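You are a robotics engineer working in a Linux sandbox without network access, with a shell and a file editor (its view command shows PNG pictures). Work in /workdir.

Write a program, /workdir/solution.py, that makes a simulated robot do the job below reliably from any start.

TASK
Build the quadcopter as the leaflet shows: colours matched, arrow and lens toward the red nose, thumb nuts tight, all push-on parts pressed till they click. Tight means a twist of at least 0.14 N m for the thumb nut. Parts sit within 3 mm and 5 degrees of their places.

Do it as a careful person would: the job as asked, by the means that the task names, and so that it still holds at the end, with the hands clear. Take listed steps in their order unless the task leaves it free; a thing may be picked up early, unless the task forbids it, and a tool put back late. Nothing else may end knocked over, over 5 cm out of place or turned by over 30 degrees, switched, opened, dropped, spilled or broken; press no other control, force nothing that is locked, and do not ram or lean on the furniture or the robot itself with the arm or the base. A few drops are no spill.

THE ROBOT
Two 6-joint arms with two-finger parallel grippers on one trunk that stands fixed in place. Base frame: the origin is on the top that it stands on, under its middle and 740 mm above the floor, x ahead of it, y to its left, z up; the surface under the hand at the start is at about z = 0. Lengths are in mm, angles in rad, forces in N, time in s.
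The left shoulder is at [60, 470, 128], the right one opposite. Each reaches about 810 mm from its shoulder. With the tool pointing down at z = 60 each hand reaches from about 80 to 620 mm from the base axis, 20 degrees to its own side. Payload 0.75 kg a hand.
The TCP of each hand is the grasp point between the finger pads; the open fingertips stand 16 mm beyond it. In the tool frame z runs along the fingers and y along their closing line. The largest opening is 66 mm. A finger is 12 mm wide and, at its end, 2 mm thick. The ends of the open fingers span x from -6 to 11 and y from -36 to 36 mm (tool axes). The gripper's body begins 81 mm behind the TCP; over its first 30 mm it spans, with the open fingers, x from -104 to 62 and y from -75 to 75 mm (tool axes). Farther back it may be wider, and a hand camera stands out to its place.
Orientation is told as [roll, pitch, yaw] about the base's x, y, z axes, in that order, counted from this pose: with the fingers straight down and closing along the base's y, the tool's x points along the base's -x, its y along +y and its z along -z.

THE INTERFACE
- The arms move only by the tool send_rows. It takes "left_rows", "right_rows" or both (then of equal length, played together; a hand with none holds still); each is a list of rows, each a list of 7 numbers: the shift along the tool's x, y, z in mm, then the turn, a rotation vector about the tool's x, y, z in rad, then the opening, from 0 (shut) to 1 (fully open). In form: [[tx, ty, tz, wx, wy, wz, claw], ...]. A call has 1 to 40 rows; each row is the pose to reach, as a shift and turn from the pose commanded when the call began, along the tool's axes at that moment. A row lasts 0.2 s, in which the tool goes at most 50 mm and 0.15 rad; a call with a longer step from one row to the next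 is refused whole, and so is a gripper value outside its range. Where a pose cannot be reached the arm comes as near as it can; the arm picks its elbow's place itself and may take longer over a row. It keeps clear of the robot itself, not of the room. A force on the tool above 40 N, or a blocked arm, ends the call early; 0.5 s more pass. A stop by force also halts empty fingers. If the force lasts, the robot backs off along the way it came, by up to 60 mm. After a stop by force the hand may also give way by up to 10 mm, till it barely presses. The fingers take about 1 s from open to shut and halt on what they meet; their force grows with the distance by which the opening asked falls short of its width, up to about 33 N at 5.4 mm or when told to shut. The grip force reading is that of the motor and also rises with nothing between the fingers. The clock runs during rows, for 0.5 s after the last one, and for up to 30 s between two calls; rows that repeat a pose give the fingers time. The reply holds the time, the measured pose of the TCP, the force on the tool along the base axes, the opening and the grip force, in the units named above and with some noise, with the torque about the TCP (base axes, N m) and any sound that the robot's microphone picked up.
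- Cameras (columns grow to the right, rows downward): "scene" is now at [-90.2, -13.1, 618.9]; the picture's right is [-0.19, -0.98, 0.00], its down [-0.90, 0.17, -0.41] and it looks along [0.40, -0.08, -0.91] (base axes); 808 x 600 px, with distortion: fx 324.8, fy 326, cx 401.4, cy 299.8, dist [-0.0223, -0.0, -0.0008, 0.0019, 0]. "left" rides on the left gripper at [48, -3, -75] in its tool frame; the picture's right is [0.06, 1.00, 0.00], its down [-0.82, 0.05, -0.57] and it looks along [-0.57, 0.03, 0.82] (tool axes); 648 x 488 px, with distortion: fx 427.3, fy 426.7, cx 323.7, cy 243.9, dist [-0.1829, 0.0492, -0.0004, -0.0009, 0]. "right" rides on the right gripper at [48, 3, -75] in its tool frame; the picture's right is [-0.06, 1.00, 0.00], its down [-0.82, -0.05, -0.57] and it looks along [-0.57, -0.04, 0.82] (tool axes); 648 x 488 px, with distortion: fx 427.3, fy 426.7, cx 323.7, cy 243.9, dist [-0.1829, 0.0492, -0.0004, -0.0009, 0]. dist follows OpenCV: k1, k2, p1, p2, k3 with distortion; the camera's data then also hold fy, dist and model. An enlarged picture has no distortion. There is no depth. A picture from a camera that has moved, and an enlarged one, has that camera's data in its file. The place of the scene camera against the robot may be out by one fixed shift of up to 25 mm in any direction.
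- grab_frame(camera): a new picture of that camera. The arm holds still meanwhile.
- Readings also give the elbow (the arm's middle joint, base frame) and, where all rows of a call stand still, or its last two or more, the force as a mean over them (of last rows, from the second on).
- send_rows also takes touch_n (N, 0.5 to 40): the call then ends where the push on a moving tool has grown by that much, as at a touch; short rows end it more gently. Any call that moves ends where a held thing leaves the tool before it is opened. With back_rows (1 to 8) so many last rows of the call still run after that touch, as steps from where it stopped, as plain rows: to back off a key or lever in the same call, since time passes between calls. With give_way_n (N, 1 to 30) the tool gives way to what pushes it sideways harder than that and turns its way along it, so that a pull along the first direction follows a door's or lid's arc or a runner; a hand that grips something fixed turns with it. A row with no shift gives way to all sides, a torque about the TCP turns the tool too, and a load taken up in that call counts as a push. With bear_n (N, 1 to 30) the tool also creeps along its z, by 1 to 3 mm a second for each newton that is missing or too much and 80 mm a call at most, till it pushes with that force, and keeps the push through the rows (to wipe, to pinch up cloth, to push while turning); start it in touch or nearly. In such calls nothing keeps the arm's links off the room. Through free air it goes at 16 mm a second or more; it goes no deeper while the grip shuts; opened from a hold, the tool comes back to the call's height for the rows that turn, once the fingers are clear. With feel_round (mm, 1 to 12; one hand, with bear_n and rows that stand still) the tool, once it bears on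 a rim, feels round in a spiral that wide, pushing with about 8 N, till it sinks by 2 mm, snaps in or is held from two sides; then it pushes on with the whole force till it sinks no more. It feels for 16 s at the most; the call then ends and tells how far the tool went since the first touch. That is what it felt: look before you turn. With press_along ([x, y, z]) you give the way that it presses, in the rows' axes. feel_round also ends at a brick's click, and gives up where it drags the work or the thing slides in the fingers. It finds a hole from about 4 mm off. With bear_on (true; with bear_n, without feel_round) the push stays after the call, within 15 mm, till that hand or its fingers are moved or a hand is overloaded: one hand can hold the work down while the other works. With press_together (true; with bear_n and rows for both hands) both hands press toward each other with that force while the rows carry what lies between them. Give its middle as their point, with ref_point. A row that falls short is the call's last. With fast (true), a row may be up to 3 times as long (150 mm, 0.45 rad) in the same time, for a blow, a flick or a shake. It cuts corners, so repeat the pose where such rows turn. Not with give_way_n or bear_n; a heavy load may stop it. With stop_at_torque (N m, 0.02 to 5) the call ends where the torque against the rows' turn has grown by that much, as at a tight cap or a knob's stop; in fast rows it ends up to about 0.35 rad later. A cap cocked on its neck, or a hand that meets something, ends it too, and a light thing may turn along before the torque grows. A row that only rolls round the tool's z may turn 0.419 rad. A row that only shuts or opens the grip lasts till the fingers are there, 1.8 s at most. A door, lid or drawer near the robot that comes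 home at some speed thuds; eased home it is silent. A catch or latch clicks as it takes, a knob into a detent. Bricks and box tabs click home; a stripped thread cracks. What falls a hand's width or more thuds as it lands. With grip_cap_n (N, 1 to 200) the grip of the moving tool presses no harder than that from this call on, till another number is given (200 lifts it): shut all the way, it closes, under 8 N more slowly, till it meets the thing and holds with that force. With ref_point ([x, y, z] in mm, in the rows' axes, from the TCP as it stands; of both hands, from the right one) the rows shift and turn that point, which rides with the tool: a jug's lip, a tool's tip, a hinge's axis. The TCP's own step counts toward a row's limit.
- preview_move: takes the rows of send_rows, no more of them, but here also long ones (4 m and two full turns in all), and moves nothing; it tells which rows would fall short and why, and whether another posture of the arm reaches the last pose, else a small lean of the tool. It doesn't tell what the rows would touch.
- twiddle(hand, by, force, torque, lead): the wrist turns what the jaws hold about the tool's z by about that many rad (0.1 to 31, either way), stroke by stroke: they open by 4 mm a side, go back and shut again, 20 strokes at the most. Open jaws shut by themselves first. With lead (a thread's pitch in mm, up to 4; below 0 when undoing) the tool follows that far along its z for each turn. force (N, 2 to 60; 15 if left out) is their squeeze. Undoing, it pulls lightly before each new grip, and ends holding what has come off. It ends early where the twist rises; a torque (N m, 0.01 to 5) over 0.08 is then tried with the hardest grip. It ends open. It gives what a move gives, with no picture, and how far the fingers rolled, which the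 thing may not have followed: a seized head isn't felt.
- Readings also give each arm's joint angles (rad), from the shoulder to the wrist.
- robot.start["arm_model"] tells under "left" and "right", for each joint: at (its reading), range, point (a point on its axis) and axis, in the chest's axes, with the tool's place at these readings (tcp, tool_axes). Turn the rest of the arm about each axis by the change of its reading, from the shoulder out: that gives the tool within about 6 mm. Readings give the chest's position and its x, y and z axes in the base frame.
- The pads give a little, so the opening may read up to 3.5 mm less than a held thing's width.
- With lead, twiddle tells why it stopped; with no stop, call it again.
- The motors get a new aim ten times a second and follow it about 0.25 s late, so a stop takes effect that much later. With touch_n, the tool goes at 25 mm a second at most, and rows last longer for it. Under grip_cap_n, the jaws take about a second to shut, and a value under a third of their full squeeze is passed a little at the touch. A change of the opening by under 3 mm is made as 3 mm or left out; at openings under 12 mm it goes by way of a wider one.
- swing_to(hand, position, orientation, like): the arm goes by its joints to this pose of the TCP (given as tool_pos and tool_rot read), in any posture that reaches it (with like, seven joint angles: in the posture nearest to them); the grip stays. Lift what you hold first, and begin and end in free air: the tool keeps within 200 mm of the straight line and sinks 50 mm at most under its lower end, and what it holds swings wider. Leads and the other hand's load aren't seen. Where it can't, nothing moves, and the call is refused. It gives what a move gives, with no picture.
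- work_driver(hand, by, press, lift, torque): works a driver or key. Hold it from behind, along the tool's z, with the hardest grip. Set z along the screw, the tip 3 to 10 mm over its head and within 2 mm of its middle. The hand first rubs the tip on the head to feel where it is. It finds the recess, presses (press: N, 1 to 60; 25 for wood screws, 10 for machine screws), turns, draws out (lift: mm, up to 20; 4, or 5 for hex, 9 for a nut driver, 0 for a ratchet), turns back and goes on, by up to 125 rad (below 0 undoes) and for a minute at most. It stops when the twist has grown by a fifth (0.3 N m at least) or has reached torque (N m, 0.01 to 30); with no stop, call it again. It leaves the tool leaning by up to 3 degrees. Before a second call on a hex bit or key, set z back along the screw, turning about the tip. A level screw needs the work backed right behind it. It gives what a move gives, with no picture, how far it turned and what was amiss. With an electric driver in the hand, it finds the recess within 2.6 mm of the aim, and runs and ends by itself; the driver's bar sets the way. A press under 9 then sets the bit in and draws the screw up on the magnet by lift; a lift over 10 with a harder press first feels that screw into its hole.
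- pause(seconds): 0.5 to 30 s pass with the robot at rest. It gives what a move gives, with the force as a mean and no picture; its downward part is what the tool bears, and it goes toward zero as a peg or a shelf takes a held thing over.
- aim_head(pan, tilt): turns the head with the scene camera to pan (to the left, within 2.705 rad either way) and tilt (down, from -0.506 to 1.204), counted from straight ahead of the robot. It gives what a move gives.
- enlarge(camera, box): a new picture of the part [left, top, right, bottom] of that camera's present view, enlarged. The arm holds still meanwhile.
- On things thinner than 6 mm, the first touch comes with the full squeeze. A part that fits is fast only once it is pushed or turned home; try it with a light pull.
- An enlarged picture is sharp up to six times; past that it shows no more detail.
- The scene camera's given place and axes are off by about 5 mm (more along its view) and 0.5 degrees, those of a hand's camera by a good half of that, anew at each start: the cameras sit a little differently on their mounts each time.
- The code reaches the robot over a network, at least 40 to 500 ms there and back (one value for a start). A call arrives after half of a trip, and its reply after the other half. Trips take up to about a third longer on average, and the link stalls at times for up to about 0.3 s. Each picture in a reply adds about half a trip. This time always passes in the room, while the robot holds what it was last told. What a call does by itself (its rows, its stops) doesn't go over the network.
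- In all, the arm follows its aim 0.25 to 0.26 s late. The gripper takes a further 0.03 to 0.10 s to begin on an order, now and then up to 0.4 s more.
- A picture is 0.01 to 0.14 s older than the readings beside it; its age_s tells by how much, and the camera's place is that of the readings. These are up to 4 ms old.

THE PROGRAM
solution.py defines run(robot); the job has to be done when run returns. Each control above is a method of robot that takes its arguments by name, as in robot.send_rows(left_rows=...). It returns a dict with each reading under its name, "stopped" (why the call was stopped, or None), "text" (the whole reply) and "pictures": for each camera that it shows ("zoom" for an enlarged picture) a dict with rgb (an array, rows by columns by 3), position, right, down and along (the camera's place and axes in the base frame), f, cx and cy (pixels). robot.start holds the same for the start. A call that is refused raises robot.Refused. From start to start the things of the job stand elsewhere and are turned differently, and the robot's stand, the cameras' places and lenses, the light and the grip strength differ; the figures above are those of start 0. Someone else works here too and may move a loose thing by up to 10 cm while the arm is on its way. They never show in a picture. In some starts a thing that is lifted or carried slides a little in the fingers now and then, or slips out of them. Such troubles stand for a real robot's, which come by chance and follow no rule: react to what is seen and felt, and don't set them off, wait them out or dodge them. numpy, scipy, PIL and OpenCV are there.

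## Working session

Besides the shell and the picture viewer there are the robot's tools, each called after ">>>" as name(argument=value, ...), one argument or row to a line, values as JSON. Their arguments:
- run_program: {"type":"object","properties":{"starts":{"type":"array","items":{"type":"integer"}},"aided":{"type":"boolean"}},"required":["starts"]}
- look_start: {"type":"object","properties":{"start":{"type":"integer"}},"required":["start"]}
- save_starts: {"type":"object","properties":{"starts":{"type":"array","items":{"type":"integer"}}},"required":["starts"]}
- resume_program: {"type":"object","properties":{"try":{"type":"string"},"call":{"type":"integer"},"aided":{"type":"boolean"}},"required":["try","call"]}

Start 0 reads:
time: 0.0
left_tool_pos: [287.5, -12.7, 208.5]
left_tool_rot: [0.017, 0.007, -0.007]
left_wrist_force: [0.4, -0.9, -0.9]
left_ft_torque: [0.21, 0.14, 0.04]
left_opening: 66.1
left_grasp_force: 0.1
left_joint angles: [1.131, 0.894, 0.0, 0.197, 0.0, 2.07, 1.124]
left_elbow: [176.0, 225.0, 270.2]
right_tool_pos: [365.8, -383.7, 260.7]
right_tool_rot: [-0.005, 0.011, 0.002]
right_wrist_force: [-0.2, 0.2, -0.2]
right_ft_torque: [-0.03, 0.01, 0.02]
right_opening: 66.1
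right_grasp_force: 0.0
right_joint angles: [0.278, -0.126, 0.0, 1.606, -0.003, 1.676, 0.274]
right_elbow: [80.1, -463.8, 433.0]
chest position: [-0.1, 0.0, 128.0]
chest axes: [[1.0, -0.0004, 0.0], [0.0004, 1.0, 0.0], [0.0, 0.0, 1.0]]
head pan, tilt: [-0.187, 1.152]
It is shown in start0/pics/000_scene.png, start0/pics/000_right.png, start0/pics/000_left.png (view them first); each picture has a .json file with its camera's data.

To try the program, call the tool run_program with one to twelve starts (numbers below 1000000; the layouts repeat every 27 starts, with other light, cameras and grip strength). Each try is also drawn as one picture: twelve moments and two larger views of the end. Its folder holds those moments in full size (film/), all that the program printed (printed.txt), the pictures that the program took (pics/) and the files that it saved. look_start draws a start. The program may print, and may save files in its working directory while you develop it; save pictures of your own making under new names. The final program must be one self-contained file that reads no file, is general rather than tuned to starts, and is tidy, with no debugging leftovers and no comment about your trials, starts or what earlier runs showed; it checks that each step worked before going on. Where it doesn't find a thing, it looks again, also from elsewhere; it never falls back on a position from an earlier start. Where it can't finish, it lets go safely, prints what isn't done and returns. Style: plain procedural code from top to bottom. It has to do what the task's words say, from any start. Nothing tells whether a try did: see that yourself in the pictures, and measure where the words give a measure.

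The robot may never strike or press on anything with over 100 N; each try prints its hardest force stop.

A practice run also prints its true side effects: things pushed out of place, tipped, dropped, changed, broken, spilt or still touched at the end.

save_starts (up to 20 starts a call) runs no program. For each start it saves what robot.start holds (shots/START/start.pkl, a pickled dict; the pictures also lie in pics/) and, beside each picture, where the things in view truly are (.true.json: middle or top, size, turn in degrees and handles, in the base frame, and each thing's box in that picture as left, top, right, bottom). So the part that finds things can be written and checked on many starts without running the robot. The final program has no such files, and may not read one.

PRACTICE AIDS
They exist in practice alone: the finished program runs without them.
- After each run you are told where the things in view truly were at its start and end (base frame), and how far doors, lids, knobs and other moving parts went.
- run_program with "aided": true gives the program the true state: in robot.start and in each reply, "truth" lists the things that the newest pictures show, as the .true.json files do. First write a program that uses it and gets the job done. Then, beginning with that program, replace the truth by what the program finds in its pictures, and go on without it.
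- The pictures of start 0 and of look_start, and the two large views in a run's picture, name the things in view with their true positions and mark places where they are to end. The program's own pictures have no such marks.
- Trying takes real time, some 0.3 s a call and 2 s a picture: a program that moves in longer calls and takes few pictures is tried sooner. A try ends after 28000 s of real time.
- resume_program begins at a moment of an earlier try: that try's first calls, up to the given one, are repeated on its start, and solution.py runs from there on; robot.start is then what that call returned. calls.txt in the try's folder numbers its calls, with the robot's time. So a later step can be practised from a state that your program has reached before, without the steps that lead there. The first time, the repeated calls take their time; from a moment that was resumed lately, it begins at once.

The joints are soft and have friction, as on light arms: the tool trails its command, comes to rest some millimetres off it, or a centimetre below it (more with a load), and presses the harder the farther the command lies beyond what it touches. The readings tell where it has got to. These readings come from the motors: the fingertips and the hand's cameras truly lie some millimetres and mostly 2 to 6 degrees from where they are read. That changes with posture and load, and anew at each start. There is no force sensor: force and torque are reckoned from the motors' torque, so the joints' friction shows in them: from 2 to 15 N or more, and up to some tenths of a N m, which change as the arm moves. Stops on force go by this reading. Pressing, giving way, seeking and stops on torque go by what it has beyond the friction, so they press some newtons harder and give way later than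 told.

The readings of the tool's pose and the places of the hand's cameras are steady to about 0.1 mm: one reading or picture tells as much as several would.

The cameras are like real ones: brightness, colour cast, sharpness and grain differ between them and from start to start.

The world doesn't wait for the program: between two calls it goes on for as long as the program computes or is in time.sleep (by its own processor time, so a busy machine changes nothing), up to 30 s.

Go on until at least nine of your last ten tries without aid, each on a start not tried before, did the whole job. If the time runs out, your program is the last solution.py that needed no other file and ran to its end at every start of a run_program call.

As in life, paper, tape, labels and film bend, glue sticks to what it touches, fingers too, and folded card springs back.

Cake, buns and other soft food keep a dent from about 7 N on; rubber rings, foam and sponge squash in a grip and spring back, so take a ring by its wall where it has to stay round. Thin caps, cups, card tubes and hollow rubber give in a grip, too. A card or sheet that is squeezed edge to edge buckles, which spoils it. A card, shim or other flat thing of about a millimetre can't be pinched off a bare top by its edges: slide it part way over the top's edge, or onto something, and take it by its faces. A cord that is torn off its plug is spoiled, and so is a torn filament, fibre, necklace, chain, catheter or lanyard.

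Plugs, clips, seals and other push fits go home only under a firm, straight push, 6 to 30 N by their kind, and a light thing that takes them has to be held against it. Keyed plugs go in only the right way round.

```bash
cd /workdir; ls -laR . | head -50; cat start0/pics/*.json; nproc; free -g; python3 -V
```

```text
.:
total 16
drwxr-xr-x  4 agent agent 4096 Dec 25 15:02 .
drwxr-xr-x 22 root  root  4096 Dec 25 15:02 ..
drwxr-xr-x  2 agent agent 4096 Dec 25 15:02 pics
drwxr-xr-x  3 agent agent 4096 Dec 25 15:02 start0

./pics:
total 8
drwxr-xr-x 2 agent agent 4096 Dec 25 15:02 .
drwxr-xr-x 4 agent agent 4096 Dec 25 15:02 ..

./start0:
total 12
drwxr-xr-x 3 agent agent 4096 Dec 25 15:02 .
drwxr-xr-x 4 agent agent 4096 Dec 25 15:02 ..
drwxr-xr-x 2 agent agent 4096 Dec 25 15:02 pics

./start0/pics:
total 1412
drwxr-xr-x 2 agent agent   4096 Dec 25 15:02 .
drwxr-xr-x 3 agent agent   4096 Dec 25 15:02 ..
-rw-r--r-- 1 agent agent    273 Jan  1  1970 000_left.json
-rw-r--r-- 1 agent agent 481617 Jan  1  1970 000_left.png
-rw-r--r-- 1 agent agent    277 Jan  1  1970 000_right.json
-rw-r--r-- 1 agent agent 323294 Jan  1  1970 000_right.png
-rw-r--r-- 1 agent agent    273 Jan  1  1970 000_scene.json
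-rw-r--r-- 1 agent agent 616634 Jan  1  1970 000_scene.png
{"position": [240.8, -15.9, 283.7], "right": [-0.0518, 0.9985, 0.0173], "down": [0.8217, 0.0328, 0.569], "along": [0.5676, 0.0437, -0.8222], "f": 427.3, "cx": 323.7, "cy": 243.9, "fy": 426.7, "dist": [-0.1829, 0.0492, -0.0004, -0.0009, 0], "model": "radial", "age_s": 0.07}{"position": [319.1, -380.6, 336.3], "right": [0.0598, 0.9982, -0.0061], "down": [0.8232, -0.0459, 0.5659], "along": [0.5645, -0.0389, -0.8245], "f": 427.3, "cx": 323.7, "cy": 243.9, "fy": 426.7, "dist": [-0.1829, 0.0492, -0.0004, -0.0009, 0], "model": "radial", "age_s": 0.08}{"position": [-90.2, -13.1, 618.9], "right": [-0.1854, -0.9827, 0.0], "down": [-0.8977, 0.1694, -0.4068], "along": [0.3997, -0.0754, -0.9135], "f": 324.8, "cx": 401.4, "cy": 299.8, "fy": 326.0, "dist": [-0.0223, -0.0, -0.0008, 0.0019, 0], "model": "radial", "age_s": 0.065}2
               total        used        free      shared  buff/cache   available
Mem:               3           0           3           0           0           3
Swap:              0           0           0
Python 3.13.15
```

View /workdir/start0/pics/000_scene.png

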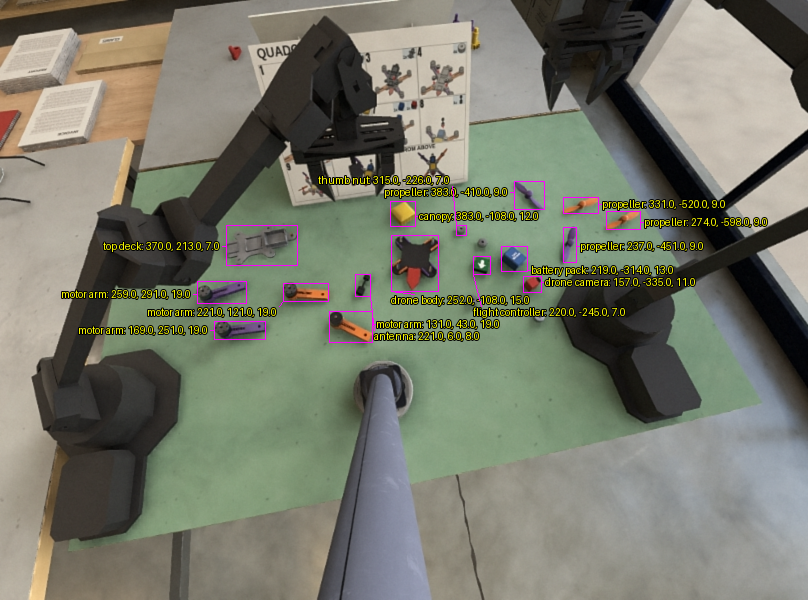

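View /workdir/start0/pics/000_right.png

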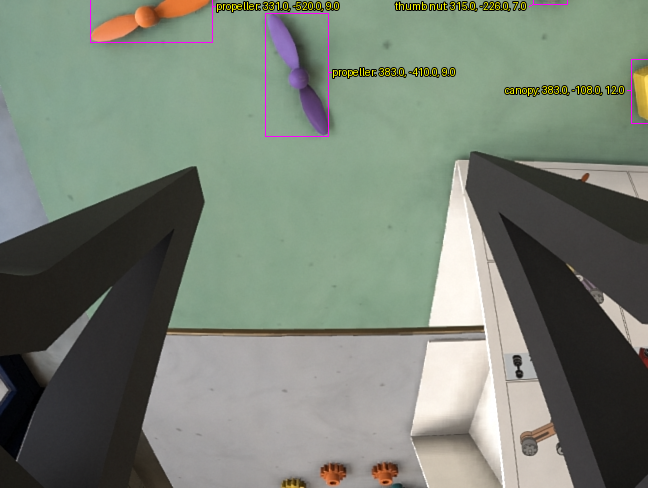

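View /workdir/start0/pics/000_left.png

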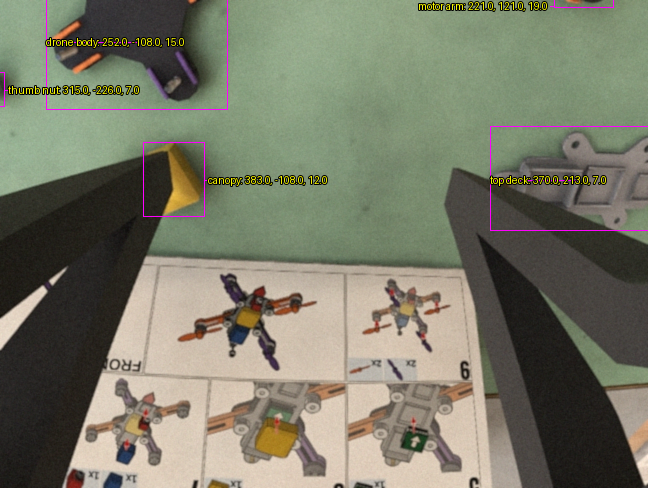

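>>> save_starts(
  starts=[0,1,2,3,4,5,6,7,8,9,10,11,12,13],
)

```text
shots/0: start.pkl, pics/000_scene.true.json, pics/000_right.true.json, pics/000_left.true.json
shots/1: start.pkl, pics/000_scene.true.json, pics/000_right.true.json, pics/000_left.true.json
shots/2: start.pkl, pics/000_scene.true.json, pics/000_right.true.json, pics/000_left.true.json
shots/3: start.pkl, pics/000_scene.true.json, pics/000_right.true.json, pics/000_left.true.json
shots/4: start.pkl, pics/000_scene.true.json, pics/000_right.true.json, pics/000_left.true.json
shots/5: start.pkl, pics/000_scene.true.json, pics/000_right.true.json, pics/000_left.true.json
shots/6: start.pkl, pics/000_scene.true.json, pics/000_right.true.json, pics/000_left.true.json
shots/7: start.pkl, pics/000_scene.true.json, pics/000_right.true.json, pics/000_left.true.json
shots/8: start.pkl, pics/000_scene.true.json, pics/000_right.true.json, pics/000_left.true.json
shots/9: start.pkl, pics/000_scene.true.json, pics/000_right.true.json, pics/000_left.true.json
shots/10: start.pkl, pics/000_scene.true.json, pics/000_right.true.json, pics/000_left.true.json
shots/11: start.pkl, pics/000_scene.true.json, pics/000_right.true.json, pics/000_left.true.json
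shots/12: start.pkl, pics/000_scene.true.json, pics/000_right.true.json, pics/000_left.true.json
shots/13: start.pkl, pics/000_scene.true.json, pics/000_right.true.json, pics/000_left.true.json
```

>>> look_start(
  start=1,
)

```text
time: 0.0
left_tool_pos: [288.4, -3.1, 209.2]
left_tool_rot: [0.016, 0.007, -0.005]
left_wrist_force: [1.1, -1.9, 0.6]
left_ft_torque: [0.02, 0.02, 0.0]
left_opening: 65.9
left_grasp_force: 0.0
left_joint angles: [1.121, 0.733, 0.0, 0.504, 0.0, 1.922, 1.115]
left_elbow: [167.0, 249.0, 311.1]
right_tool_pos: [392.1, -439.0, 256.9]
right_tool_rot: [-0.003, 0.014, 0.0]
right_wrist_force: [0.1, -0.5, -0.4]
right_ft_torque: [-0.02, 0.01, -0.05]
right_opening: 65.9
right_grasp_force: 0.0
right_joint angles: [0.094, -0.072, 0.0, 1.559, -0.002, 1.67, 0.093]
right_elbow: [97.9, -466.0, 432.0]
chest position: [0.2, -0.0, 128.1]
chest axes: [[1.0, -0.0004, 0.0], [0.0004, 1.0, 0.0], [0.0, 0.0, 1.0]]
head pan, tilt: [0.138, 1.018]
pictures: runs/002_start1/pics/000_scene.png, runs/002_start1/pics/000_right.png, runs/002_start1/pics/000_left.png
```

```bash
cd /workdir; ls shots/0 shots/0/pics; cat shots/0/pics/000_scene.true.json; echo; python3 -c "
import pickle
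d=pickle.load(open('shots/0/start.pkl','rb'))
for k,v in d.items():
    if k=='pictures':
        for c,p in v.items(): print(c,{a:(b if a!='rgb' else b.shape) for a,b in p.items()})
    else: print(k,repr(v))
"; pip list 2>/dev/null; which gcc g++ cc
```

```text
shots/0:
pics
start.pkl

shots/0/pics:
000_left.json
000_left.png
000_left.true.json
000_right.json
000_right.png
000_right.true.json
000_scene.json
000_scene.png
000_scene.true.json
{"time_s": 0.0, "things": [{"name": "drone body", "centre": [252.0, -108.0, 15.0], "size": [95.0, 130.0, 29.0], "yaw": -107.0, "tilt": 0, "foot_top_z": [0.0, 29.0], "box": [391, 235, 438, 291]}, {"name": "motor arm", "centre": [131.0, 43.0, 19.0], "size": [86.0, 28.0, 44.0], "yaw": 54.0, "tilt": 6, "foot_top_z": [-8.0, 45.0], "box": [329, 311, 372, 342]}, {"name": "motor arm", "centre": [169.0, 251.0, 19.0], "size": [86.0, 28.0, 44.0], "yaw": 90.0, "tilt": 6, "foot_top_z": [-8.0, 45.0], "box": [214, 321, 265, 339]}, {"name": "motor arm", "centre": [221.0, 121.0, 19.0], "size": [86.0, 28.0, 44.0], "yaw": 78.0, "tilt": 6, "foot_top_z": [-8.0, 45.0], "box": [283, 283, 328, 301]}, {"name": "motor arm", "centre": [259.0, 291.0, 19.0], "size": [86.0, 28.0, 44.0], "yaw": 104.0, "tilt": 6, "foot_top_z": [-8.0, 45.0], "box": [197, 281, 246, 303]}, {"name": "top deck", "centre": [370.0, 213.0, 7.0], "size": [87.0, 155.0, 14.0], "yaw": -177.0, "tilt": 0, "foot_top_z": [0.0, 14.0], "box": [226, 225, 297, 265]}, {"name": "flight controller", "centre": [220.0, -245.0, 7.0], "size": [30.0, 30.0, 13.0], "yaw": -118.0, "tilt": 0, "foot_top_z": [0.0, 13.0], "box": [473, 256, 490, 274]}, {"name": "canopy", "centre": [383.0, -108.0, 12.0], "size": [42.0, 42.0, 24.0], "yaw": -154.0, "tilt": 0, "foot_top_z": [0.0, 24.0], "box": [390, 201, 415, 226]}, {"name":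 "battery pack", "centre": [219.0, -314.0, 13.0], "size": [30.0, 40.0, 26.0], "yaw": -58.0, "tilt": 0, "foot_top_z": [0.0, 26.0], "box": [501, 246, 527, 271]}, {"name": "drone camera", "centre": [157.0, -335.0, 11.0], "size": [20.0, 29.0, 22.0], "yaw": 19.0, "tilt": 0, "foot_top_z": [0.0, 22.0], "box": [523, 276, 541, 292]}, {"name": "antenna", "centre": [221.0, 6.0, 8.0], "size": [16.0, 16.0, 46.0], "yaw": -30.0, "tilt": 92, "foot_top_z": [-1.0, 17.0], "box": [355, 274, 370, 296]}, {"name": "propeller", "centre": [274.0, -598.0, 9.0], "size": [100.0, 15.0, 18.0], "yaw": 107.0, "tilt": 0, "foot_top_z": [0.0, 18.0], "box": [606, 211, 640, 229]}, {"name": "propeller", "centre": [237.0, -451.0, 9.0], "size": [100.0, 15.0, 18.0], "yaw": 145.0, "tilt": 0, "foot_top_z": [0.0, 18.0], "box": [563, 227, 576, 262]}, {"name": "propeller", "centre": [331.0, -520.0, 9.0], "size": [100.0, 15.0, 18.0], "yaw": -78.0, "tilt": 0, "foot_top_z": [0.0, 18.0], "box": [563, 197, 598, 213]}, {"name": "propeller", "centre": [383.0, -410.0, 9.0], "size": [100.0, 15.0, 18.0], "yaw": -158.0, "tilt": 0, "foot_top_z": [0.0, 18.0], "box": [514, 181, 544, 209]}, {"name": "thumb nut", "centre": [315.0, -226.0, 7.0], "size": [20.0, 19.0, 13.0], "yaw": 107.0, "tilt": 0, "foot_top_z": [0.0, 13.0], "box": [456, 225, 466, 235]}]}
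stopped None
text 'time: 0.0\nleft_tool_pos: [287.5, -12.7, 208.5]\nleft_tool_rot: [0.017, 0.007, -0.007]\nleft_wrist_force: [0.4, -0.9, -0.9]\nleft_ft_torque: [0.21, 0.14, 0.04]\nleft_opening: 66.1\nleft_grasp_force: 0.1\nleft_joint angles: [1.131, 0.894, 0.0, 0.197, 0.0, 2.07, 1.124]\nleft_elbow: [176.0, 225.0, 270.2]\nright_tool_pos: [365.8, -383.7, 260.7]\nright_tool_rot: [-0.005, 0.011, 0.002]\nright_wrist_force: [-0.2, 0.2, -0.2]\nright_ft_torque: [-0.03, 0.01, 0.02]\nright_opening: 66.1\nright_grasp_force: 0.0\nright_joint angles: [0.278, -0.126, 0.0, 1.606, -0.003, 1.676, 0.274]\nright_elbow: [80.1, -463.8, 433.0]\nchest position: [-0.1, 0.0, 128.0]\nchest axes: [[1.0, -0.0004, 0.0], [0.0004, 1.0, 0.0], [0.0, 0.0, 1.0]]\nhead pan, tilt: [-0.187, 1.152]'
time 0.0
left_tool_pos [287.5, -12.7, 208.5]
left_tool_rot [0.017, 0.007, -0.007]
left_wrist_force [0.4, -0.9, -0.9]
left_ft_torque [0.21, 0.14, 0.04]
left_opening 66.1
left_grasp_force 0.1
left_joint angles [1.131, 0.894, 0.0, 0.197, 0.0, 2.07, 1.124]
left_elbow [176.0, 225.0, 270.2]
right_tool_pos [365.8, -383.7, 260.7]
right_tool_rot [-0.005, 0.011, 0.002]
right_wrist_force [-0.2, 0.2, -0.2]
right_ft_torque [-0.03, 0.01, 0.02]
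right_opening 66.1
right_grasp_force 0.0
right_joint angles [0.278, -0.126, 0.0, 1.606, -0.003, 1.676, 0.274]
right_elbow [80.1, -463.8, 433.0]
chest position [-0.1, 0.0, 128.0]
chest axes [[1.0, -0.0004, 0.0], [0.0004, 1.0, 0.0], [0.0, 0.0, 1.0]]
head pan, tilt [-0.187, 1.152]
scene {'position': array([-90.2, -13.1, 618.9]), 'right': array([-0.1854, -0.9827,  0.    ]), 'down': array([-0.8977,  0.1694, -0.4068]), 'along': array([ 0.3997, -0.0754, -0.9135]), 'f': 324.8, 'cx': 401.4, 'cy': 299.8, 'fy': 326.0, 'dist': array([-0.0223, -0.    , -0.0008,  0.0019,  0.    ]), 'model': 'radial', 'age_s': 0.065, 'rgb': (600, 808, 3)}
right {'position': array([ 319.1, -380.6,  336.3]), 'right': array([ 0.0598,  0.9982, -0.0061]), 'down': array([ 0.8232, -0.0459,  0.5659]), 'along': array([ 0.5645, -0.0389, -0.8245]), 'f': 427.3, 'cx': 323.7, 'cy': 243.9, 'fy': 426.7, 'dist': array([-0.1829,  0.0492, -0.0004, -0.0009,  0.    ]), 'model': 'radial', 'age_s': 0.08, 'rgb': (488, 648, 3)}
left {'position': array([240.8, -15.9, 283.7]), 'right': array([-0.0518,  0.9985,  0.0173]), 'down': array([0.8217, 0.0328, 0.569 ]), 'along': array([ 0.5676,  0.0437, -0.8222]), 'f': 427.3, 'cx': 323.7, 'cy': 243.9, 'fy': 426.7, 'dist': array([-0.1829,  0.0492, -0.0004, -0.0009,  0.    ]), 'model': 'radial', 'age_s': 0.07, 'rgb': (488, 648, 3)}
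arm_model {'left': {'at': [1.13028, 0.89343, 0.0, 0.19757, 0.00052, 2.06944, 1.12382], 'range': [[-3.05433, 3.05433], [-1.81514, 1.22173], [0.0, 0.0], [0.03491, 3.10669], [-3.05433, 3.05433], [-1.8326, 2.19911], [-3.05433, 3.05433]], 'point': [[60.0, 470.0, -48.0], [60.0, 470.0, 0.0], [60.0, 470.0, 0.0], [175.6, 224.8, 141.6], [251.2, 64.3, 234.0], [289.0, -15.9, 280.1], [288.2, -14.2, 175.4]], 'axis': [[0.0, 0.0, -1.0], [0.9046, 0.4263, 0.0], [0.0, 0.0, 0.0], [0.9046, 0.4263, 0.0], [-0.3782, 0.8024, -0.4616], [0.9047, 0.4261, -0.0005], [0.0084, -0.0168, 0.9998]], 'slides': [False, False, False, False, False, False, False], 'tcp': [287.4, -12.6, 80.4], 'tool_axes': [[-1.0, 0.0059, 0.0077], [0.0061, 0.9998, 0.0168], [-0.0076, 0.0168, -0.9998]]}, 'right': {'at': [0.27733, -0.12566, 0.0, 1.60535, -0.00262, 1.67482, 0.27402], 'range': [[-3.05433, 3.05433], [-1.81514, 1.22173], [0.0, 0.0], [0.03491, 3.10669], [-3.05433, 3.05433], [-1.8326, 2.19911], [-3.05433, 3.05433]], 'point': [[60.0, -470.0, -48.0], [60.0, -470.0, 0.0], [60.0, -470.0, 0.0], [80.7, -464.1, 305.1], [272.2, -409.6, 323.3], [368.0, -382.3, 332.4], [366.8, -383.0, 227.7]], 'axis': [[0.0, 0.0, 1.0], [-0.2737, 0.9618, 0.0], [0.0, 0.0, 0.0], [-0.2737, 0.9618, 0.0], [0.9578, 0.2726, 0.0909], [-0.2735, 0.9619, -0.0026], [-0.0117, -0.0061, -0.9999]], 'slides': [False, False, False, False, False, False, False], 'tcp': [365.8, -383.6, 132.7], 'tool_axes': [[-0.9999, -0.0021, 0.011], [-0.0022, 1.0, -0.006], [-0.0109, -0.0061, -0.9999]]}}which: no gcc in (/usr/local/sbin:/usr/local/bin:/usr/sbin:/usr/bin:/sbin:/bin)
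which: no g++ in (/usr/local/sbin:/usr/local/bin:/usr/sbin:/usr/bin:/sbin:/bin)
which: no cc in (/usr/local/sbin:/usr/local/bin:/usr/sbin:/usr/bin:/sbin:/bin)
```

View /workdir/runs/002_start1/pics/000_scene.png

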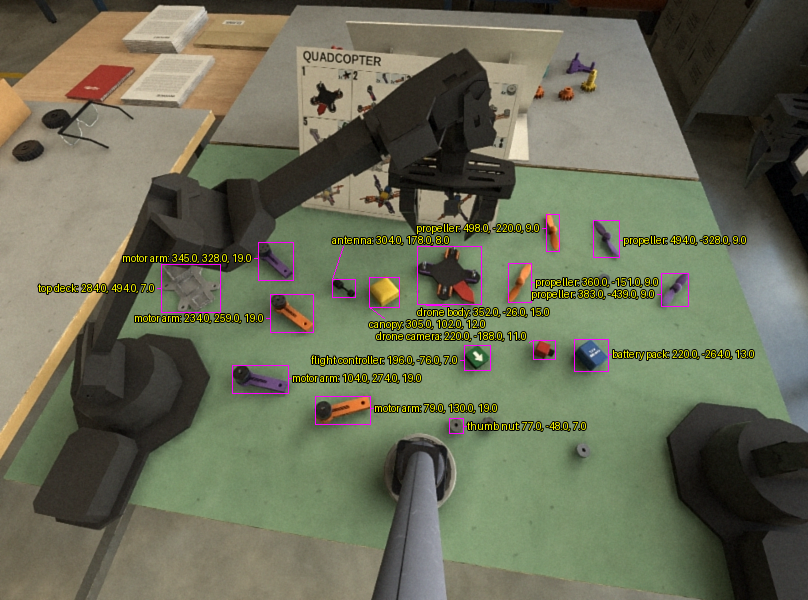

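>>> save_starts(
  starts=[14,15,16,17,18,19,20,21,22,23,24,25,26],
)

```text
shots/14: start.pkl, pics/000_scene.true.json, pics/000_right.true.json, pics/000_left.true.json
shots/15: start.pkl, pics/000_scene.true.json, pics/000_right.true.json, pics/000_left.true.json
shots/16: start.pkl, pics/000_scene.true.json, pics/000_right.true.json, pics/000_left.true.json
shots/17: start.pkl, pics/000_scene.true.json, pics/000_right.true.json, pics/000_left.true.json
shots/18: start.pkl, pics/000_scene.true.json, pics/000_right.true.json, pics/000_left.true.json
shots/19: start.pkl, pics/000_scene.true.json, pics/000_right.true.json, pics/000_left.true.json
shots/20: start.pkl, pics/000_scene.true.json, pics/000_right.true.json, pics/000_left.true.json
shots/21: start.pkl, pics/000_scene.true.json, pics/000_right.true.json, pics/000_left.true.json
shots/22: start.pkl, pics/000_scene.true.json, pics/000_right.true.json, pics/000_left.true.json
shots/23: start.pkl, pics/000_scene.true.json, pics/000_right.true.json, pics/000_left.true.json
shots/24: start.pkl, pics/000_scene.true.json, pics/000_right.true.json, pics/000_left.true.json
shots/25: start.pkl, pics/000_scene.true.json, pics/000_right.true.json, pics/000_left.true.json
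shots/26: start.pkl, pics/000_scene.true.json, pics/000_right.true.json, pics/000_left.true.json
```

```bash
cd /workdir; python3 -c "
import json,pickle
for s in range(6):
    d=pickle.load(open(f'shots/{s}/start.pkl','rb'))
    print(s,d['left_tool_pos'],d['right_tool_pos'],d['head pan, tilt'],d['chest position'])
    for t in json.load(open(f'shots/{s}/pics/000_scene.true.json'))['things']:
        print('   ',t['name'],t['centre'],t['size'],t['yaw'],t['tilt'],{k:v for k,v in t.items() if k not in ('name','centre','size','yaw','tilt','box','foot_top_z')})
"; python3 -c "
import numpy,scipy,cv2,PIL;print(numpy.__version__,scipy.__version__,cv2.__version__,PIL.__version__)
import matplotlib"
```

```text
0 [287.5, -12.7, 208.5] [365.8, -383.7, 260.7] [-0.187, 1.152] [-0.1, 0.0, 128.0]
    drone body [252.0, -108.0, 15.0] [95.0, 130.0, 29.0] -107.0 0 {}
    motor arm [131.0, 43.0, 19.0] [86.0, 28.0, 44.0] 54.0 6 {}
    motor arm [169.0, 251.0, 19.0] [86.0, 28.0, 44.0] 90.0 6 {}
    motor arm [221.0, 121.0, 19.0] [86.0, 28.0, 44.0] 78.0 6 {}
    motor arm [259.0, 291.0, 19.0] [86.0, 28.0, 44.0] 104.0 6 {}
    top deck [370.0, 213.0, 7.0] [87.0, 155.0, 14.0] -177.0 0 {}
    flight controller [220.0, -245.0, 7.0] [30.0, 30.0, 13.0] -118.0 0 {}
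    canopy [383.0, -108.0, 12.0] [42.0, 42.0, 24.0] -154.0 0 {}
    battery pack [219.0, -314.0, 13.0] [30.0, 40.0, 26.0] -58.0 0 {}
    drone camera [157.0, -335.0, 11.0] [20.0, 29.0, 22.0] 19.0 0 {}
    antenna [221.0, 6.0, 8.0] [16.0, 16.0, 46.0] -30.0 92 {}
    propeller [274.0, -598.0, 9.0] [100.0, 15.0, 18.0] 107.0 0 {}
    propeller [237.0, -451.0, 9.0] [100.0, 15.0, 18.0] 145.0 0 {}
    propeller [331.0, -520.0, 9.0] [100.0, 15.0, 18.0] -78.0 0 {}
    propeller [383.0, -410.0, 9.0] [100.0, 15.0, 18.0] -158.0 0 {}
    thumb nut [315.0, -226.0, 7.0] [20.0, 19.0, 13.0] 107.0 0 {}
1 [288.4, -3.1, 209.2] [392.1, -439.0, 256.9] [0.138, 1.018] [0.2, -0.0, 128.1]
    drone body [352.0, -26.0, 15.0] [95.0, 130.0, 29.0] -50.0 0 {}
    motor arm [79.0, 130.0, 19.0] [86.0, 28.0, 44.0] 115.0 6 {}
    motor arm [104.0, 274.0, 19.0] [86.0, 28.0, 44.0] 86.0 6 {}
    motor arm [234.0, 259.0, 19.0] [86.0, 28.0, 44.0] 62.0 6 {}
    motor arm [345.0, 328.0, 19.0] [86.0, 28.0, 44.0] 56.0 6 {}
    top deck [284.0, 494.0, 7.0] [87.0, 155.0, 14.0] -38.0 0 {}
    flight controller [196.0, -76.0, 7.0] [30.0, 30.0, 13.0] -46.0 0 {}
    canopy [305.0, 102.0, 12.0] [42.0, 42.0, 24.0] 135.0 0 {}
    battery pack [220.0, -264.0, 13.0] [30.0, 40.0, 26.0] -51.0 0 {}
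    drone camera [220.0, -188.0, 11.0] [20.0, 29.0, 22.0] -21.0 0 {}
    antenna [304.0, 178.0, 8.0] [16.0, 16.0, 46.0] -121.0 92 {}
    propeller [360.0, -151.0, 9.0] [100.0, 15.0, 18.0] 156.0 0 {}
    propeller [383.0, -439.0, 9.0] [100.0, 15.0, 18.0] 142.0 0 {}
    propeller [498.0, -220.0, 9.0] [100.0, 15.0, 18.0] -175.0 0 {}
    propeller [494.0, -328.0, 9.0] [100.0, 15.0, 18.0] -160.0 0 {}
    thumb nut [77.0, -48.0, 7.0] [20.0, 19.0, 13.0] 154.0 0 {}
2.3.5 1.16.1 4.12.0 12.3.0Traceback (most recent call last):
  File "<string>", line 5, in <module>
    print(s,d['left_tool_pos'],d['right_tool_pos'],d['head pan, tilt'],d['chest position'])
                                                   ~^^^^^^^^^^^^^^^^^^
KeyError: 'head pan, tilt'
Traceback (most recent call last):
  File "<string>", line 3, in <module>
    import matplotlib
ModuleNotFoundError: No module named 'matplotlib'
```

```bash
cd /workdir; python3 -c "
import json,pickle
for s in range(27):
    d=pickle.load(open(f'shots/{s}/start.pkl','rb'))
    print(s,d['left_tool_pos'],d['right_tool_pos'],d.get('head pan, tilt'),d['chest position'],d['pictures']['scene']['position'],d['pictures']['scene']['along'])
    T=json.load(open(f'shots/{s}/pics/000_scene.true.json'))['things']
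    print('   ',' '.join('%s(%d,%d,%d)'%(t['name'].split()[-1][:4],t['centre'][0],t['centre'][1],t['yaw']) for t in T))
"
python3 -c "
import cv2,numpy as np
for k,rng in enumerate([range(2,8),range(8,14)]):
    ims=[cv2.imread(f'shots/{s}/pics/000_scene.png') for s in rng]
    ims=[cv2.resize(i,(808,600)) for i in ims]
    cv2.imwrite(f'/tmp/m{k}.png',np.vstack([np.hstack(ims[i:i+2]) for i in (0,2,4)]))
"
```

```text
0 [287.5, -12.7, 208.5] [365.8, -383.7, 260.7] [-0.187, 1.152] [-0.1, 0.0, 128.0] [-90.2 -13.1 618.9] [ 0.3997 -0.0754 -0.9135]
    body(252,-108,-107) arm(131,43,54) arm(169,251,90) arm(221,121,78) arm(259,291,104) deck(370,213,-177) cont(220,-245,-118) cano(383,-108,-154) pack(219,-314,-58) came(157,-335,19) ante(221,6,-30) prop(274,-598,107) prop(237,-451,145) prop(331,-520,-78) prop(383,-410,-158) nut(315,-226,107)
1 [288.4, -3.1, 209.2] [392.1, -439.0, 256.9] [0.138, 1.018] [0.2, -0.0, 128.1] [-77.2  11.5 629.4] [ 0.5213  0.0719 -0.8504]
    body(352,-26,-50) arm(79,130,115) arm(104,274,86) arm(234,259,62) arm(345,328,56) deck(284,494,-38) cont(196,-76,-46) cano(305,102,135) pack(220,-264,-51) came(220,-188,-21) ante(304,178,-121) prop(360,-151,156) prop(383,-439,142) prop(498,-220,-175) prop(494,-328,-160) nut(77,-48,154)
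2 [347.3, 58.4, 209.2] [292.4, -198.1, 274.0] None [-0.0, 0.1, 127.9] [ -476.6 -1426.4  1465.9] [ 0.3404  0.8292 -0.4434]
    body(241,65,85) arm(187,228,56) arm(260,350,94) arm(386,152,118) arm(373,395,106) deck(526,269,-78) cont(440,-226,171) cano(495,-159,60) pack(282,-355,117) came(217,-310,-178) ante(276,226,139) prop(417,-98,-102) prop(484,-390,3) prop(471,7,140) prop(300,-161,-70) nut(320,-36,15)
3 [346.1, 64.5, 209.6] [313.5, -162.5, 256.5] None [-0.0, 0.0, 127.9] [-1963.5  -113.6  1530.7] [ 0.7855  0.4032 -0.4695]
    body(225,38,42) arm(202,180,113) arm(229,308,89) arm(290,207,72) arm(324,371,93) deck(438,190,-147) cont(489,-46,134) cano(352,-90,-158) pack(398,-353,134) prop(393,-264,124) prop(270,-360,-36) prop(398,-468,-75) nut(284,-133,174) nut(341,28,-51) nut(560,-327,27) nut(345,-19,53)
4 [350.3, 40.6, 209.7] [327.6, -259.6, 289.2] [-0.134, 1.0] [0.1, 0.2, 127.9] [-75.8 -11.3 630.7] [ 0.5348 -0.0727 -0.8419]
    body(435,-99,-33) arm(153,71,100) arm(245,214,88) arm(308,98,87) arm(347,314,68) deck(432,123,148) cont(314,-174,61) cano(472,-307,-77) pack(198,-320,73) came(317,-434,-8) ante(585,270,155) prop(199,-132,30) prop(543,-314,115) prop(278,-38,97) prop(466,-533,3) nut(249,46,-25)
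5 [395.8, 470.9, 229.4] [330.0, -358.7, 234.2] [-0.117, 0.972] [0.1, 0.1, 127.8] [-73.1 -10.1 633.2] [ 0.5596 -0.0655 -0.8262]
    body(237,-91,45) arm(141,107,118) arm(105,271,51) arm(210,221,93) arm(328,345,123) deck(396,145,137) cont(400,-2,-59) cano(307,-502,0) pack(243,-403,128) came(178,-398,-6) ante(211,80,128) prop(429,-238,-31) prop(496,-340,105) prop(215,-317,31) prop(397,-128,-151) nut(335,-232,-135)
6 [330.5, 122.5, 210.4] [315.9, -155.1, 210.5] None [0.0, 0.1, 127.9] [ -422.5 -1267.   1236. ] [ 0.3665  0.8068 -0.4634]
    body(212,16,-85) arm(233,154,109) arm(233,271,72) arm(424,152,57) arm(292,193,87) deck(462,294,-74) cont(370,10,137) cano(411,-189,-28) pack(128,-91,-59) came(273,-497,-66) ante(152,147,-19) prop(215,-313,119) prop(283,-170,-122) prop(315,-305,63) prop(423,-548,-36) nut(312,-43,44)
7 [351.4, 27.4, 209.4] [311.5, -278.8, 325.1] None [0.0, 0.1, 128.1] [-2348.4  -263.1  1587.3] [ 0.7622  0.512  -0.396 ]
    body(172,27,16) arm(223,246,63) arm(250,392,115) arm(377,233,80) arm(320,399,99) deck(492,420,10) cont(314,143,159) cano(259,-237,-15) pack(116,-178,101) ante(456,231,-147) prop(645,-300,146) prop(243,-348,21) prop(381,-319,-34) nut(353,-10,145) nut(463,-180,43) leaf(628,8,-84)
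8 [342.5, 82.0, 209.8] [298.6, -188.7, 268.3] None [0.1, 0.2, 128.0] [-1576.7  -271.1  1591.2] [ 0.7468  0.4272 -0.5097]
    body(189,25,-93) arm(177,257,84) arm(199,407,98) arm(455,222,50) arm(269,420,99) deck(525,410,-6) cont(474,112,-173) cano(465,-127,131) pack(425,-448,92) came(279,-310,38) prop(425,-37,130) prop(309,-218,119) prop(398,-322,-50) nut(587,-278,103) nut(333,-52,107) nut(445,-201,-175)
9 [340.6, 87.4, 209.7] [317.2, -153.1, 211.0] None [0.0, 0.1, 128.0] [-2883.4   725.1  1597.7] [ 0.893   0.2316 -0.3859]
    body(332,91,-95) arm(316,237,104) deck(424,288,-161) cont(373,-32,170) pack(346,-321,126) came(305,-104,-120) prop(427,-115,-101) prop(283,-422,77) prop(493,-244,-95) nut(469,95,38) nut(452,-275,158) nut(394,-267,-12) leaf(614,49,-91)
10 [335.5, 105.8, 210.0] [378.4, -173.7, 210.7] None [0.0, 0.0, 127.9] [-919.7 -683.3 1564.2] [ 0.5591  0.557  -0.6142]
    body(294,-59,-9) arm(222,131,109) arm(228,254,115) arm(399,94,101) arm(319,315,110) deck(455,350,-151) cont(48,-228,27) cano(349,-578,22) pack(445,-190,7) came(132,-312,47) prop(414,-86,-155) prop(485,-339,-107) prop(504,46,-89) prop(219,-470,143) leaf(642,-45,-92)
11 [341.3, 86.6, 209.4] [297.9, -190.1, 254.2] None [0.0, -0.0, 128.1] [-418.1 -762.9 1413.2] [ 0.4329  0.6665 -0.6069]
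    body(330,53,-8) arm(252,207,61) arm(261,336,89) arm(321,246,88) arm(308,373,93) deck(489,295,94) cont(415,-397,18) cano(326,-61,-101) pack(408,-108,-49) came(217,-98,-17) prop(288,-185,176) prop(405,-287,45) prop(547,-335,-55) prop(491,-454,61) nut(40,-250,123) nut(305,-235,-11)
12 [342.4, 82.7, 209.8] [362.4, -205.9, 211.2] [0.049, 0.918] [0.0, 0.1, 128.0] [-68.2   4.5 638.1] [ 0.6073  0.0291 -0.7939]
    body(298,-19,-4) arm(231,262,76) arm(261,378,95) arm(342,220,108) arm(348,383,83) deck(481,304,-84) cont(270,177,121) cano(450,-213,-56) pack(158,-308,179) came(281,-277,120) ante(297,482,162) prop(418,14,-106) prop(415,-367,177) prop(321,-147,-49) prop(510,-373,66) nut(161,-365,23)
13 [396.6, 469.6, 273.1] [333.3, -489.5, 279.1] None [-0.1, -0.2, 128.1] [-1310.5  -909.8  1220.5] [ 0.6333  0.6716 -0.3846]
    body(148,-54,143) arm(196,131,76) arm(164,293,99) arm(300,155,86) arm(216,247,88) deck(438,162,40) cont(430,9,19) cano(371,-164,-56) pack(516,-478,41) came(298,-397,116) ante(313,335,-38) prop(385,-282,7) prop(407,-377,167) prop(364,2,111) nut(317,-459,-59) nut(254,-301,-90)
14 [350.1, 41.4, 209.8] [326.8, -259.9, 256.1] [0.136, 1.004] [-0.0, -0.2, 128.1] [-76.   11.6 630.5] [ 0.5326  0.0728 -0.8433]
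    body(304,-41,10) arm(167,207,99) arm(168,342,53) arm(326,216,117) arm(270,377,88) deck(389,378,-8) cont(154,124,-131) cano(135,31,179) pack(144,-222,-87) came(487,-179,125) ante(281,454,98) prop(146,-87,-113) prop(272,-244,33) prop(445,-5,-141) prop(647,-303,49) nut(488,151,155)
15 [350.2, 40.1, 209.3] [284.1, -306.8, 338.8] None [0.0, -0.0, 128.1] [-1140.3  -623.5  1202.7] [ 0.686   0.5614 -0.4629]
    body(131,-94,-109) arm(202,263,126) arm(220,380,71) arm(293,241,101) arm(295,400,86) deck(460,356,-168) cont(256,52,178) cano(415,-113,-41) pack(184,13,128) came(268,-105,64) prop(402,1,-180) prop(322,-500,-165) prop(337,117,30) prop(262,-442,-163) nut(296,-205,-8) nut(257,-273,63)
16 [335.5, 106.5, 209.9] [299.1, -188.6, 258.9] None [-0.1, -0.1, 128.0] [-2120.2  -780.1  1522.7] [ 0.6965  0.6194 -0.3623]
    body(404,0,164) arm(259,138,82) arm(373,276,90) arm(362,160,68) arm(280,291,66) deck(510,255,145) cont(199,-347,68) cano(80,-128,-146) pack(284,-2,172) came(186,-207,15) prop(331,-383,-150) prop(373,-196,161) prop(490,-312,-73) prop(614,-347,-25) nut(365,-143,73) nut(434,-292,144)
17 [323.9, 140.8, 275.9] [322.5, -142.5, 234.6] [0.009, 1.028] [-0.0, 0.1, 128.2] [-77.3   0.7 628.4] [ 0.5165  0.0041 -0.8563]
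    body(439,195,-105) arm(166,174,116) arm(217,384,113) arm(282,244,107) arm(359,335,87) deck(480,370,54) cont(308,50,-35) cano(241,-155,-42) pack(352,-322,-118) came(433,-464,156) ante(266,125,13) prop(226,-262,62) prop(151,-98,132) prop(387,-95,178) prop(353,-57,6) nut(435,28,11)
18 [345.8, 66.7, 209.1] [324.8, -262.6, 234.7] [0.148, 1.021] [-0.1, 0.1, 128.0] [-77.7  12.3 628.9] [ 0.5162  0.0767 -0.853 ]
    body(251,-58,179) arm(182,233,115) arm(236,381,119) arm(385,176,60) arm(340,333,72) deck(374,501,158) cont(377,-94,152) cano(154,-97,53) pack(230,-213,-179) came(304,-302,34) ante(582,417,-77) prop(457,-187,32) prop(408,-378,107) prop(604,-230,-37) prop(447,-249,2) nut(346,79,-60)
19 [330.5, 122.0, 210.2] [360.8, -208.8, 211.3] [0.145, 1.072] [0.0, 0.0, 128.1] [-82.2  11.4 624.9] [ 0.4732  0.0691 -0.8782]
    body(371,103,-163) arm(96,129,110) arm(217,307,92) arm(217,110,107) arm(304,357,118) deck(55,279,-4) cont(252,19,166) cano(279,-180,37) pack(268,-351,-50) came(150,10,-72) ante(334,251,-154) prop(411,-64,-154) prop(426,-387,-175) prop(27,-230,77) prop(447,-306,-147) nut(92,-84,65)
20 [350.6, 37.1, 209.2] [294.5, -194.7, 276.2] None [0.0, -0.2, 128.0] [-1542.   -672.5  1377.4] [ 0.6731  0.6109 -0.4169]
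    body(323,6,-158) arm(144,153,68) arm(180,291,108) arm(420,169,55) arm(294,279,74) deck(478,384,151) cont(328,-163,161) cano(198,-127,-172) pack(439,-23,26) came(224,-376,-102) prop(101,-231,-15) prop(382,-367,23) prop(422,-206,65) prop(580,-387,-62) nut(329,191,81) nut(293,-428,152)
21 [330.7, 121.4, 250.1] [306.1, -174.4, 256.6] None [0.2, -0.1, 128.1] [-2338.9  -768.7  1516. ] [ 0.7187  0.6013 -0.3491]
    body(231,57,-65) arm(75,118,127) arm(170,308,105) arm(336,226,92) arm(302,370,108) deck(450,440,44) cont(237,-144,-104) cano(53,-271,-38) pack(277,-397,-110) came(271,-227,156) prop(535,-323,104) prop(375,-48,47) prop(367,81,130) prop(435,-459,64) nut(301,-311,-3) nut(340,-260,-66)
22 [331.7, 118.6, 211.1] [316.4, -156.7, 211.1] None [0.1, 0.1, 127.9] [-2848.5   488.5  1277.7] [ 0.9159  0.2501 -0.3141]
    body(247,50,-6) arm(276,208,77) arm(312,338,118) deck(537,310,-17) cont(418,-415,-26) came(410,-278,-143) ante(343,16,60) prop(385,-35,176) prop(383,-217,-14) prop(506,-323,-52) nut(582,-312,-151) nut(301,-178,26) leaf(594,-20,-90)
23 [395.2, 470.5, 203.2] [278.3, -312.7, 303.4] None [0.1, 0.0, 128.0] [-304.6 -775.  1554.2] [ 0.3542  0.6393 -0.6826]
    body(333,-66,2) arm(220,169,56) arm(255,317,88) arm(426,170,79) arm(352,211,73) deck(458,25,0) cont(225,26,-111) pack(271,-341,143) came(531,-275,-83) prop(142,-208,-80) prop(441,-291,84) prop(361,-236,31) prop(497,-413,67) nut(275,-417,-35) nut(304,-504,93) nut(340,-355,-61)
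24 [439.5, 373.4, 211.0] [281.0, -65.4, 243.5] [0.079, 0.983] [-0.0, 0.0, 128.1] [-73.8   6.9 632.2] [ 0.5525  0.0437 -0.8323]
    body(267,87,66) arm(197,217,91) arm(199,364,69) arm(290,304,110) arm(245,474,117) deck(406,298,-13) cont(104,65,62) cano(56,-295,52) pack(410,127,87) came(483,-283,-166) ante(304,207,-174) prop(298,-160,-127) prop(292,-380,45) prop(386,-290,-78) prop(401,-31,173) nut(419,-166,92)
25 [339.8, 94.5, 209.8] [319.7, -149.3, 253.0] [-0.016, 0.918] [-0.1, 0.0, 128.0] [-68.2  -1.4 638. ] [ 0.6074 -0.0097 -0.7943]
    body(233,41,125) arm(253,200,122) arm(236,382,111) arm(369,254,89) arm(380,405,96) deck(473,276,6) cont(437,16,171) cano(614,-301,-8) pack(56,-206,-143) came(271,-127,-142) ante(491,97,-50) prop(367,-3,-102) prop(396,-289,88) prop(370,-397,-5) prop(490,-439,113) nut(360,144,78)
26 [284.4, 44.5, 266.3] [301.2, -183.7, 247.1] [0.003, 0.916] [-0.1, 0.2, 128.0] [-6.800e+01  4.000e-01  6.381e+02] [ 0.6087  0.0022 -0.7934]
    body(287,91,113) arm(155,215,65) arm(246,401,98) arm(327,268,78) arm(400,297,89) deck(518,430,-144) cont(370,-108,-120) cano(433,-129,-162) pack(124,-217,170) came(276,-225,-64) ante(421,180,-149) prop(236,-138,54) prop(439,-333,87) prop(471,30,174) prop(189,-396,82) nut(307,-437,149)
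```

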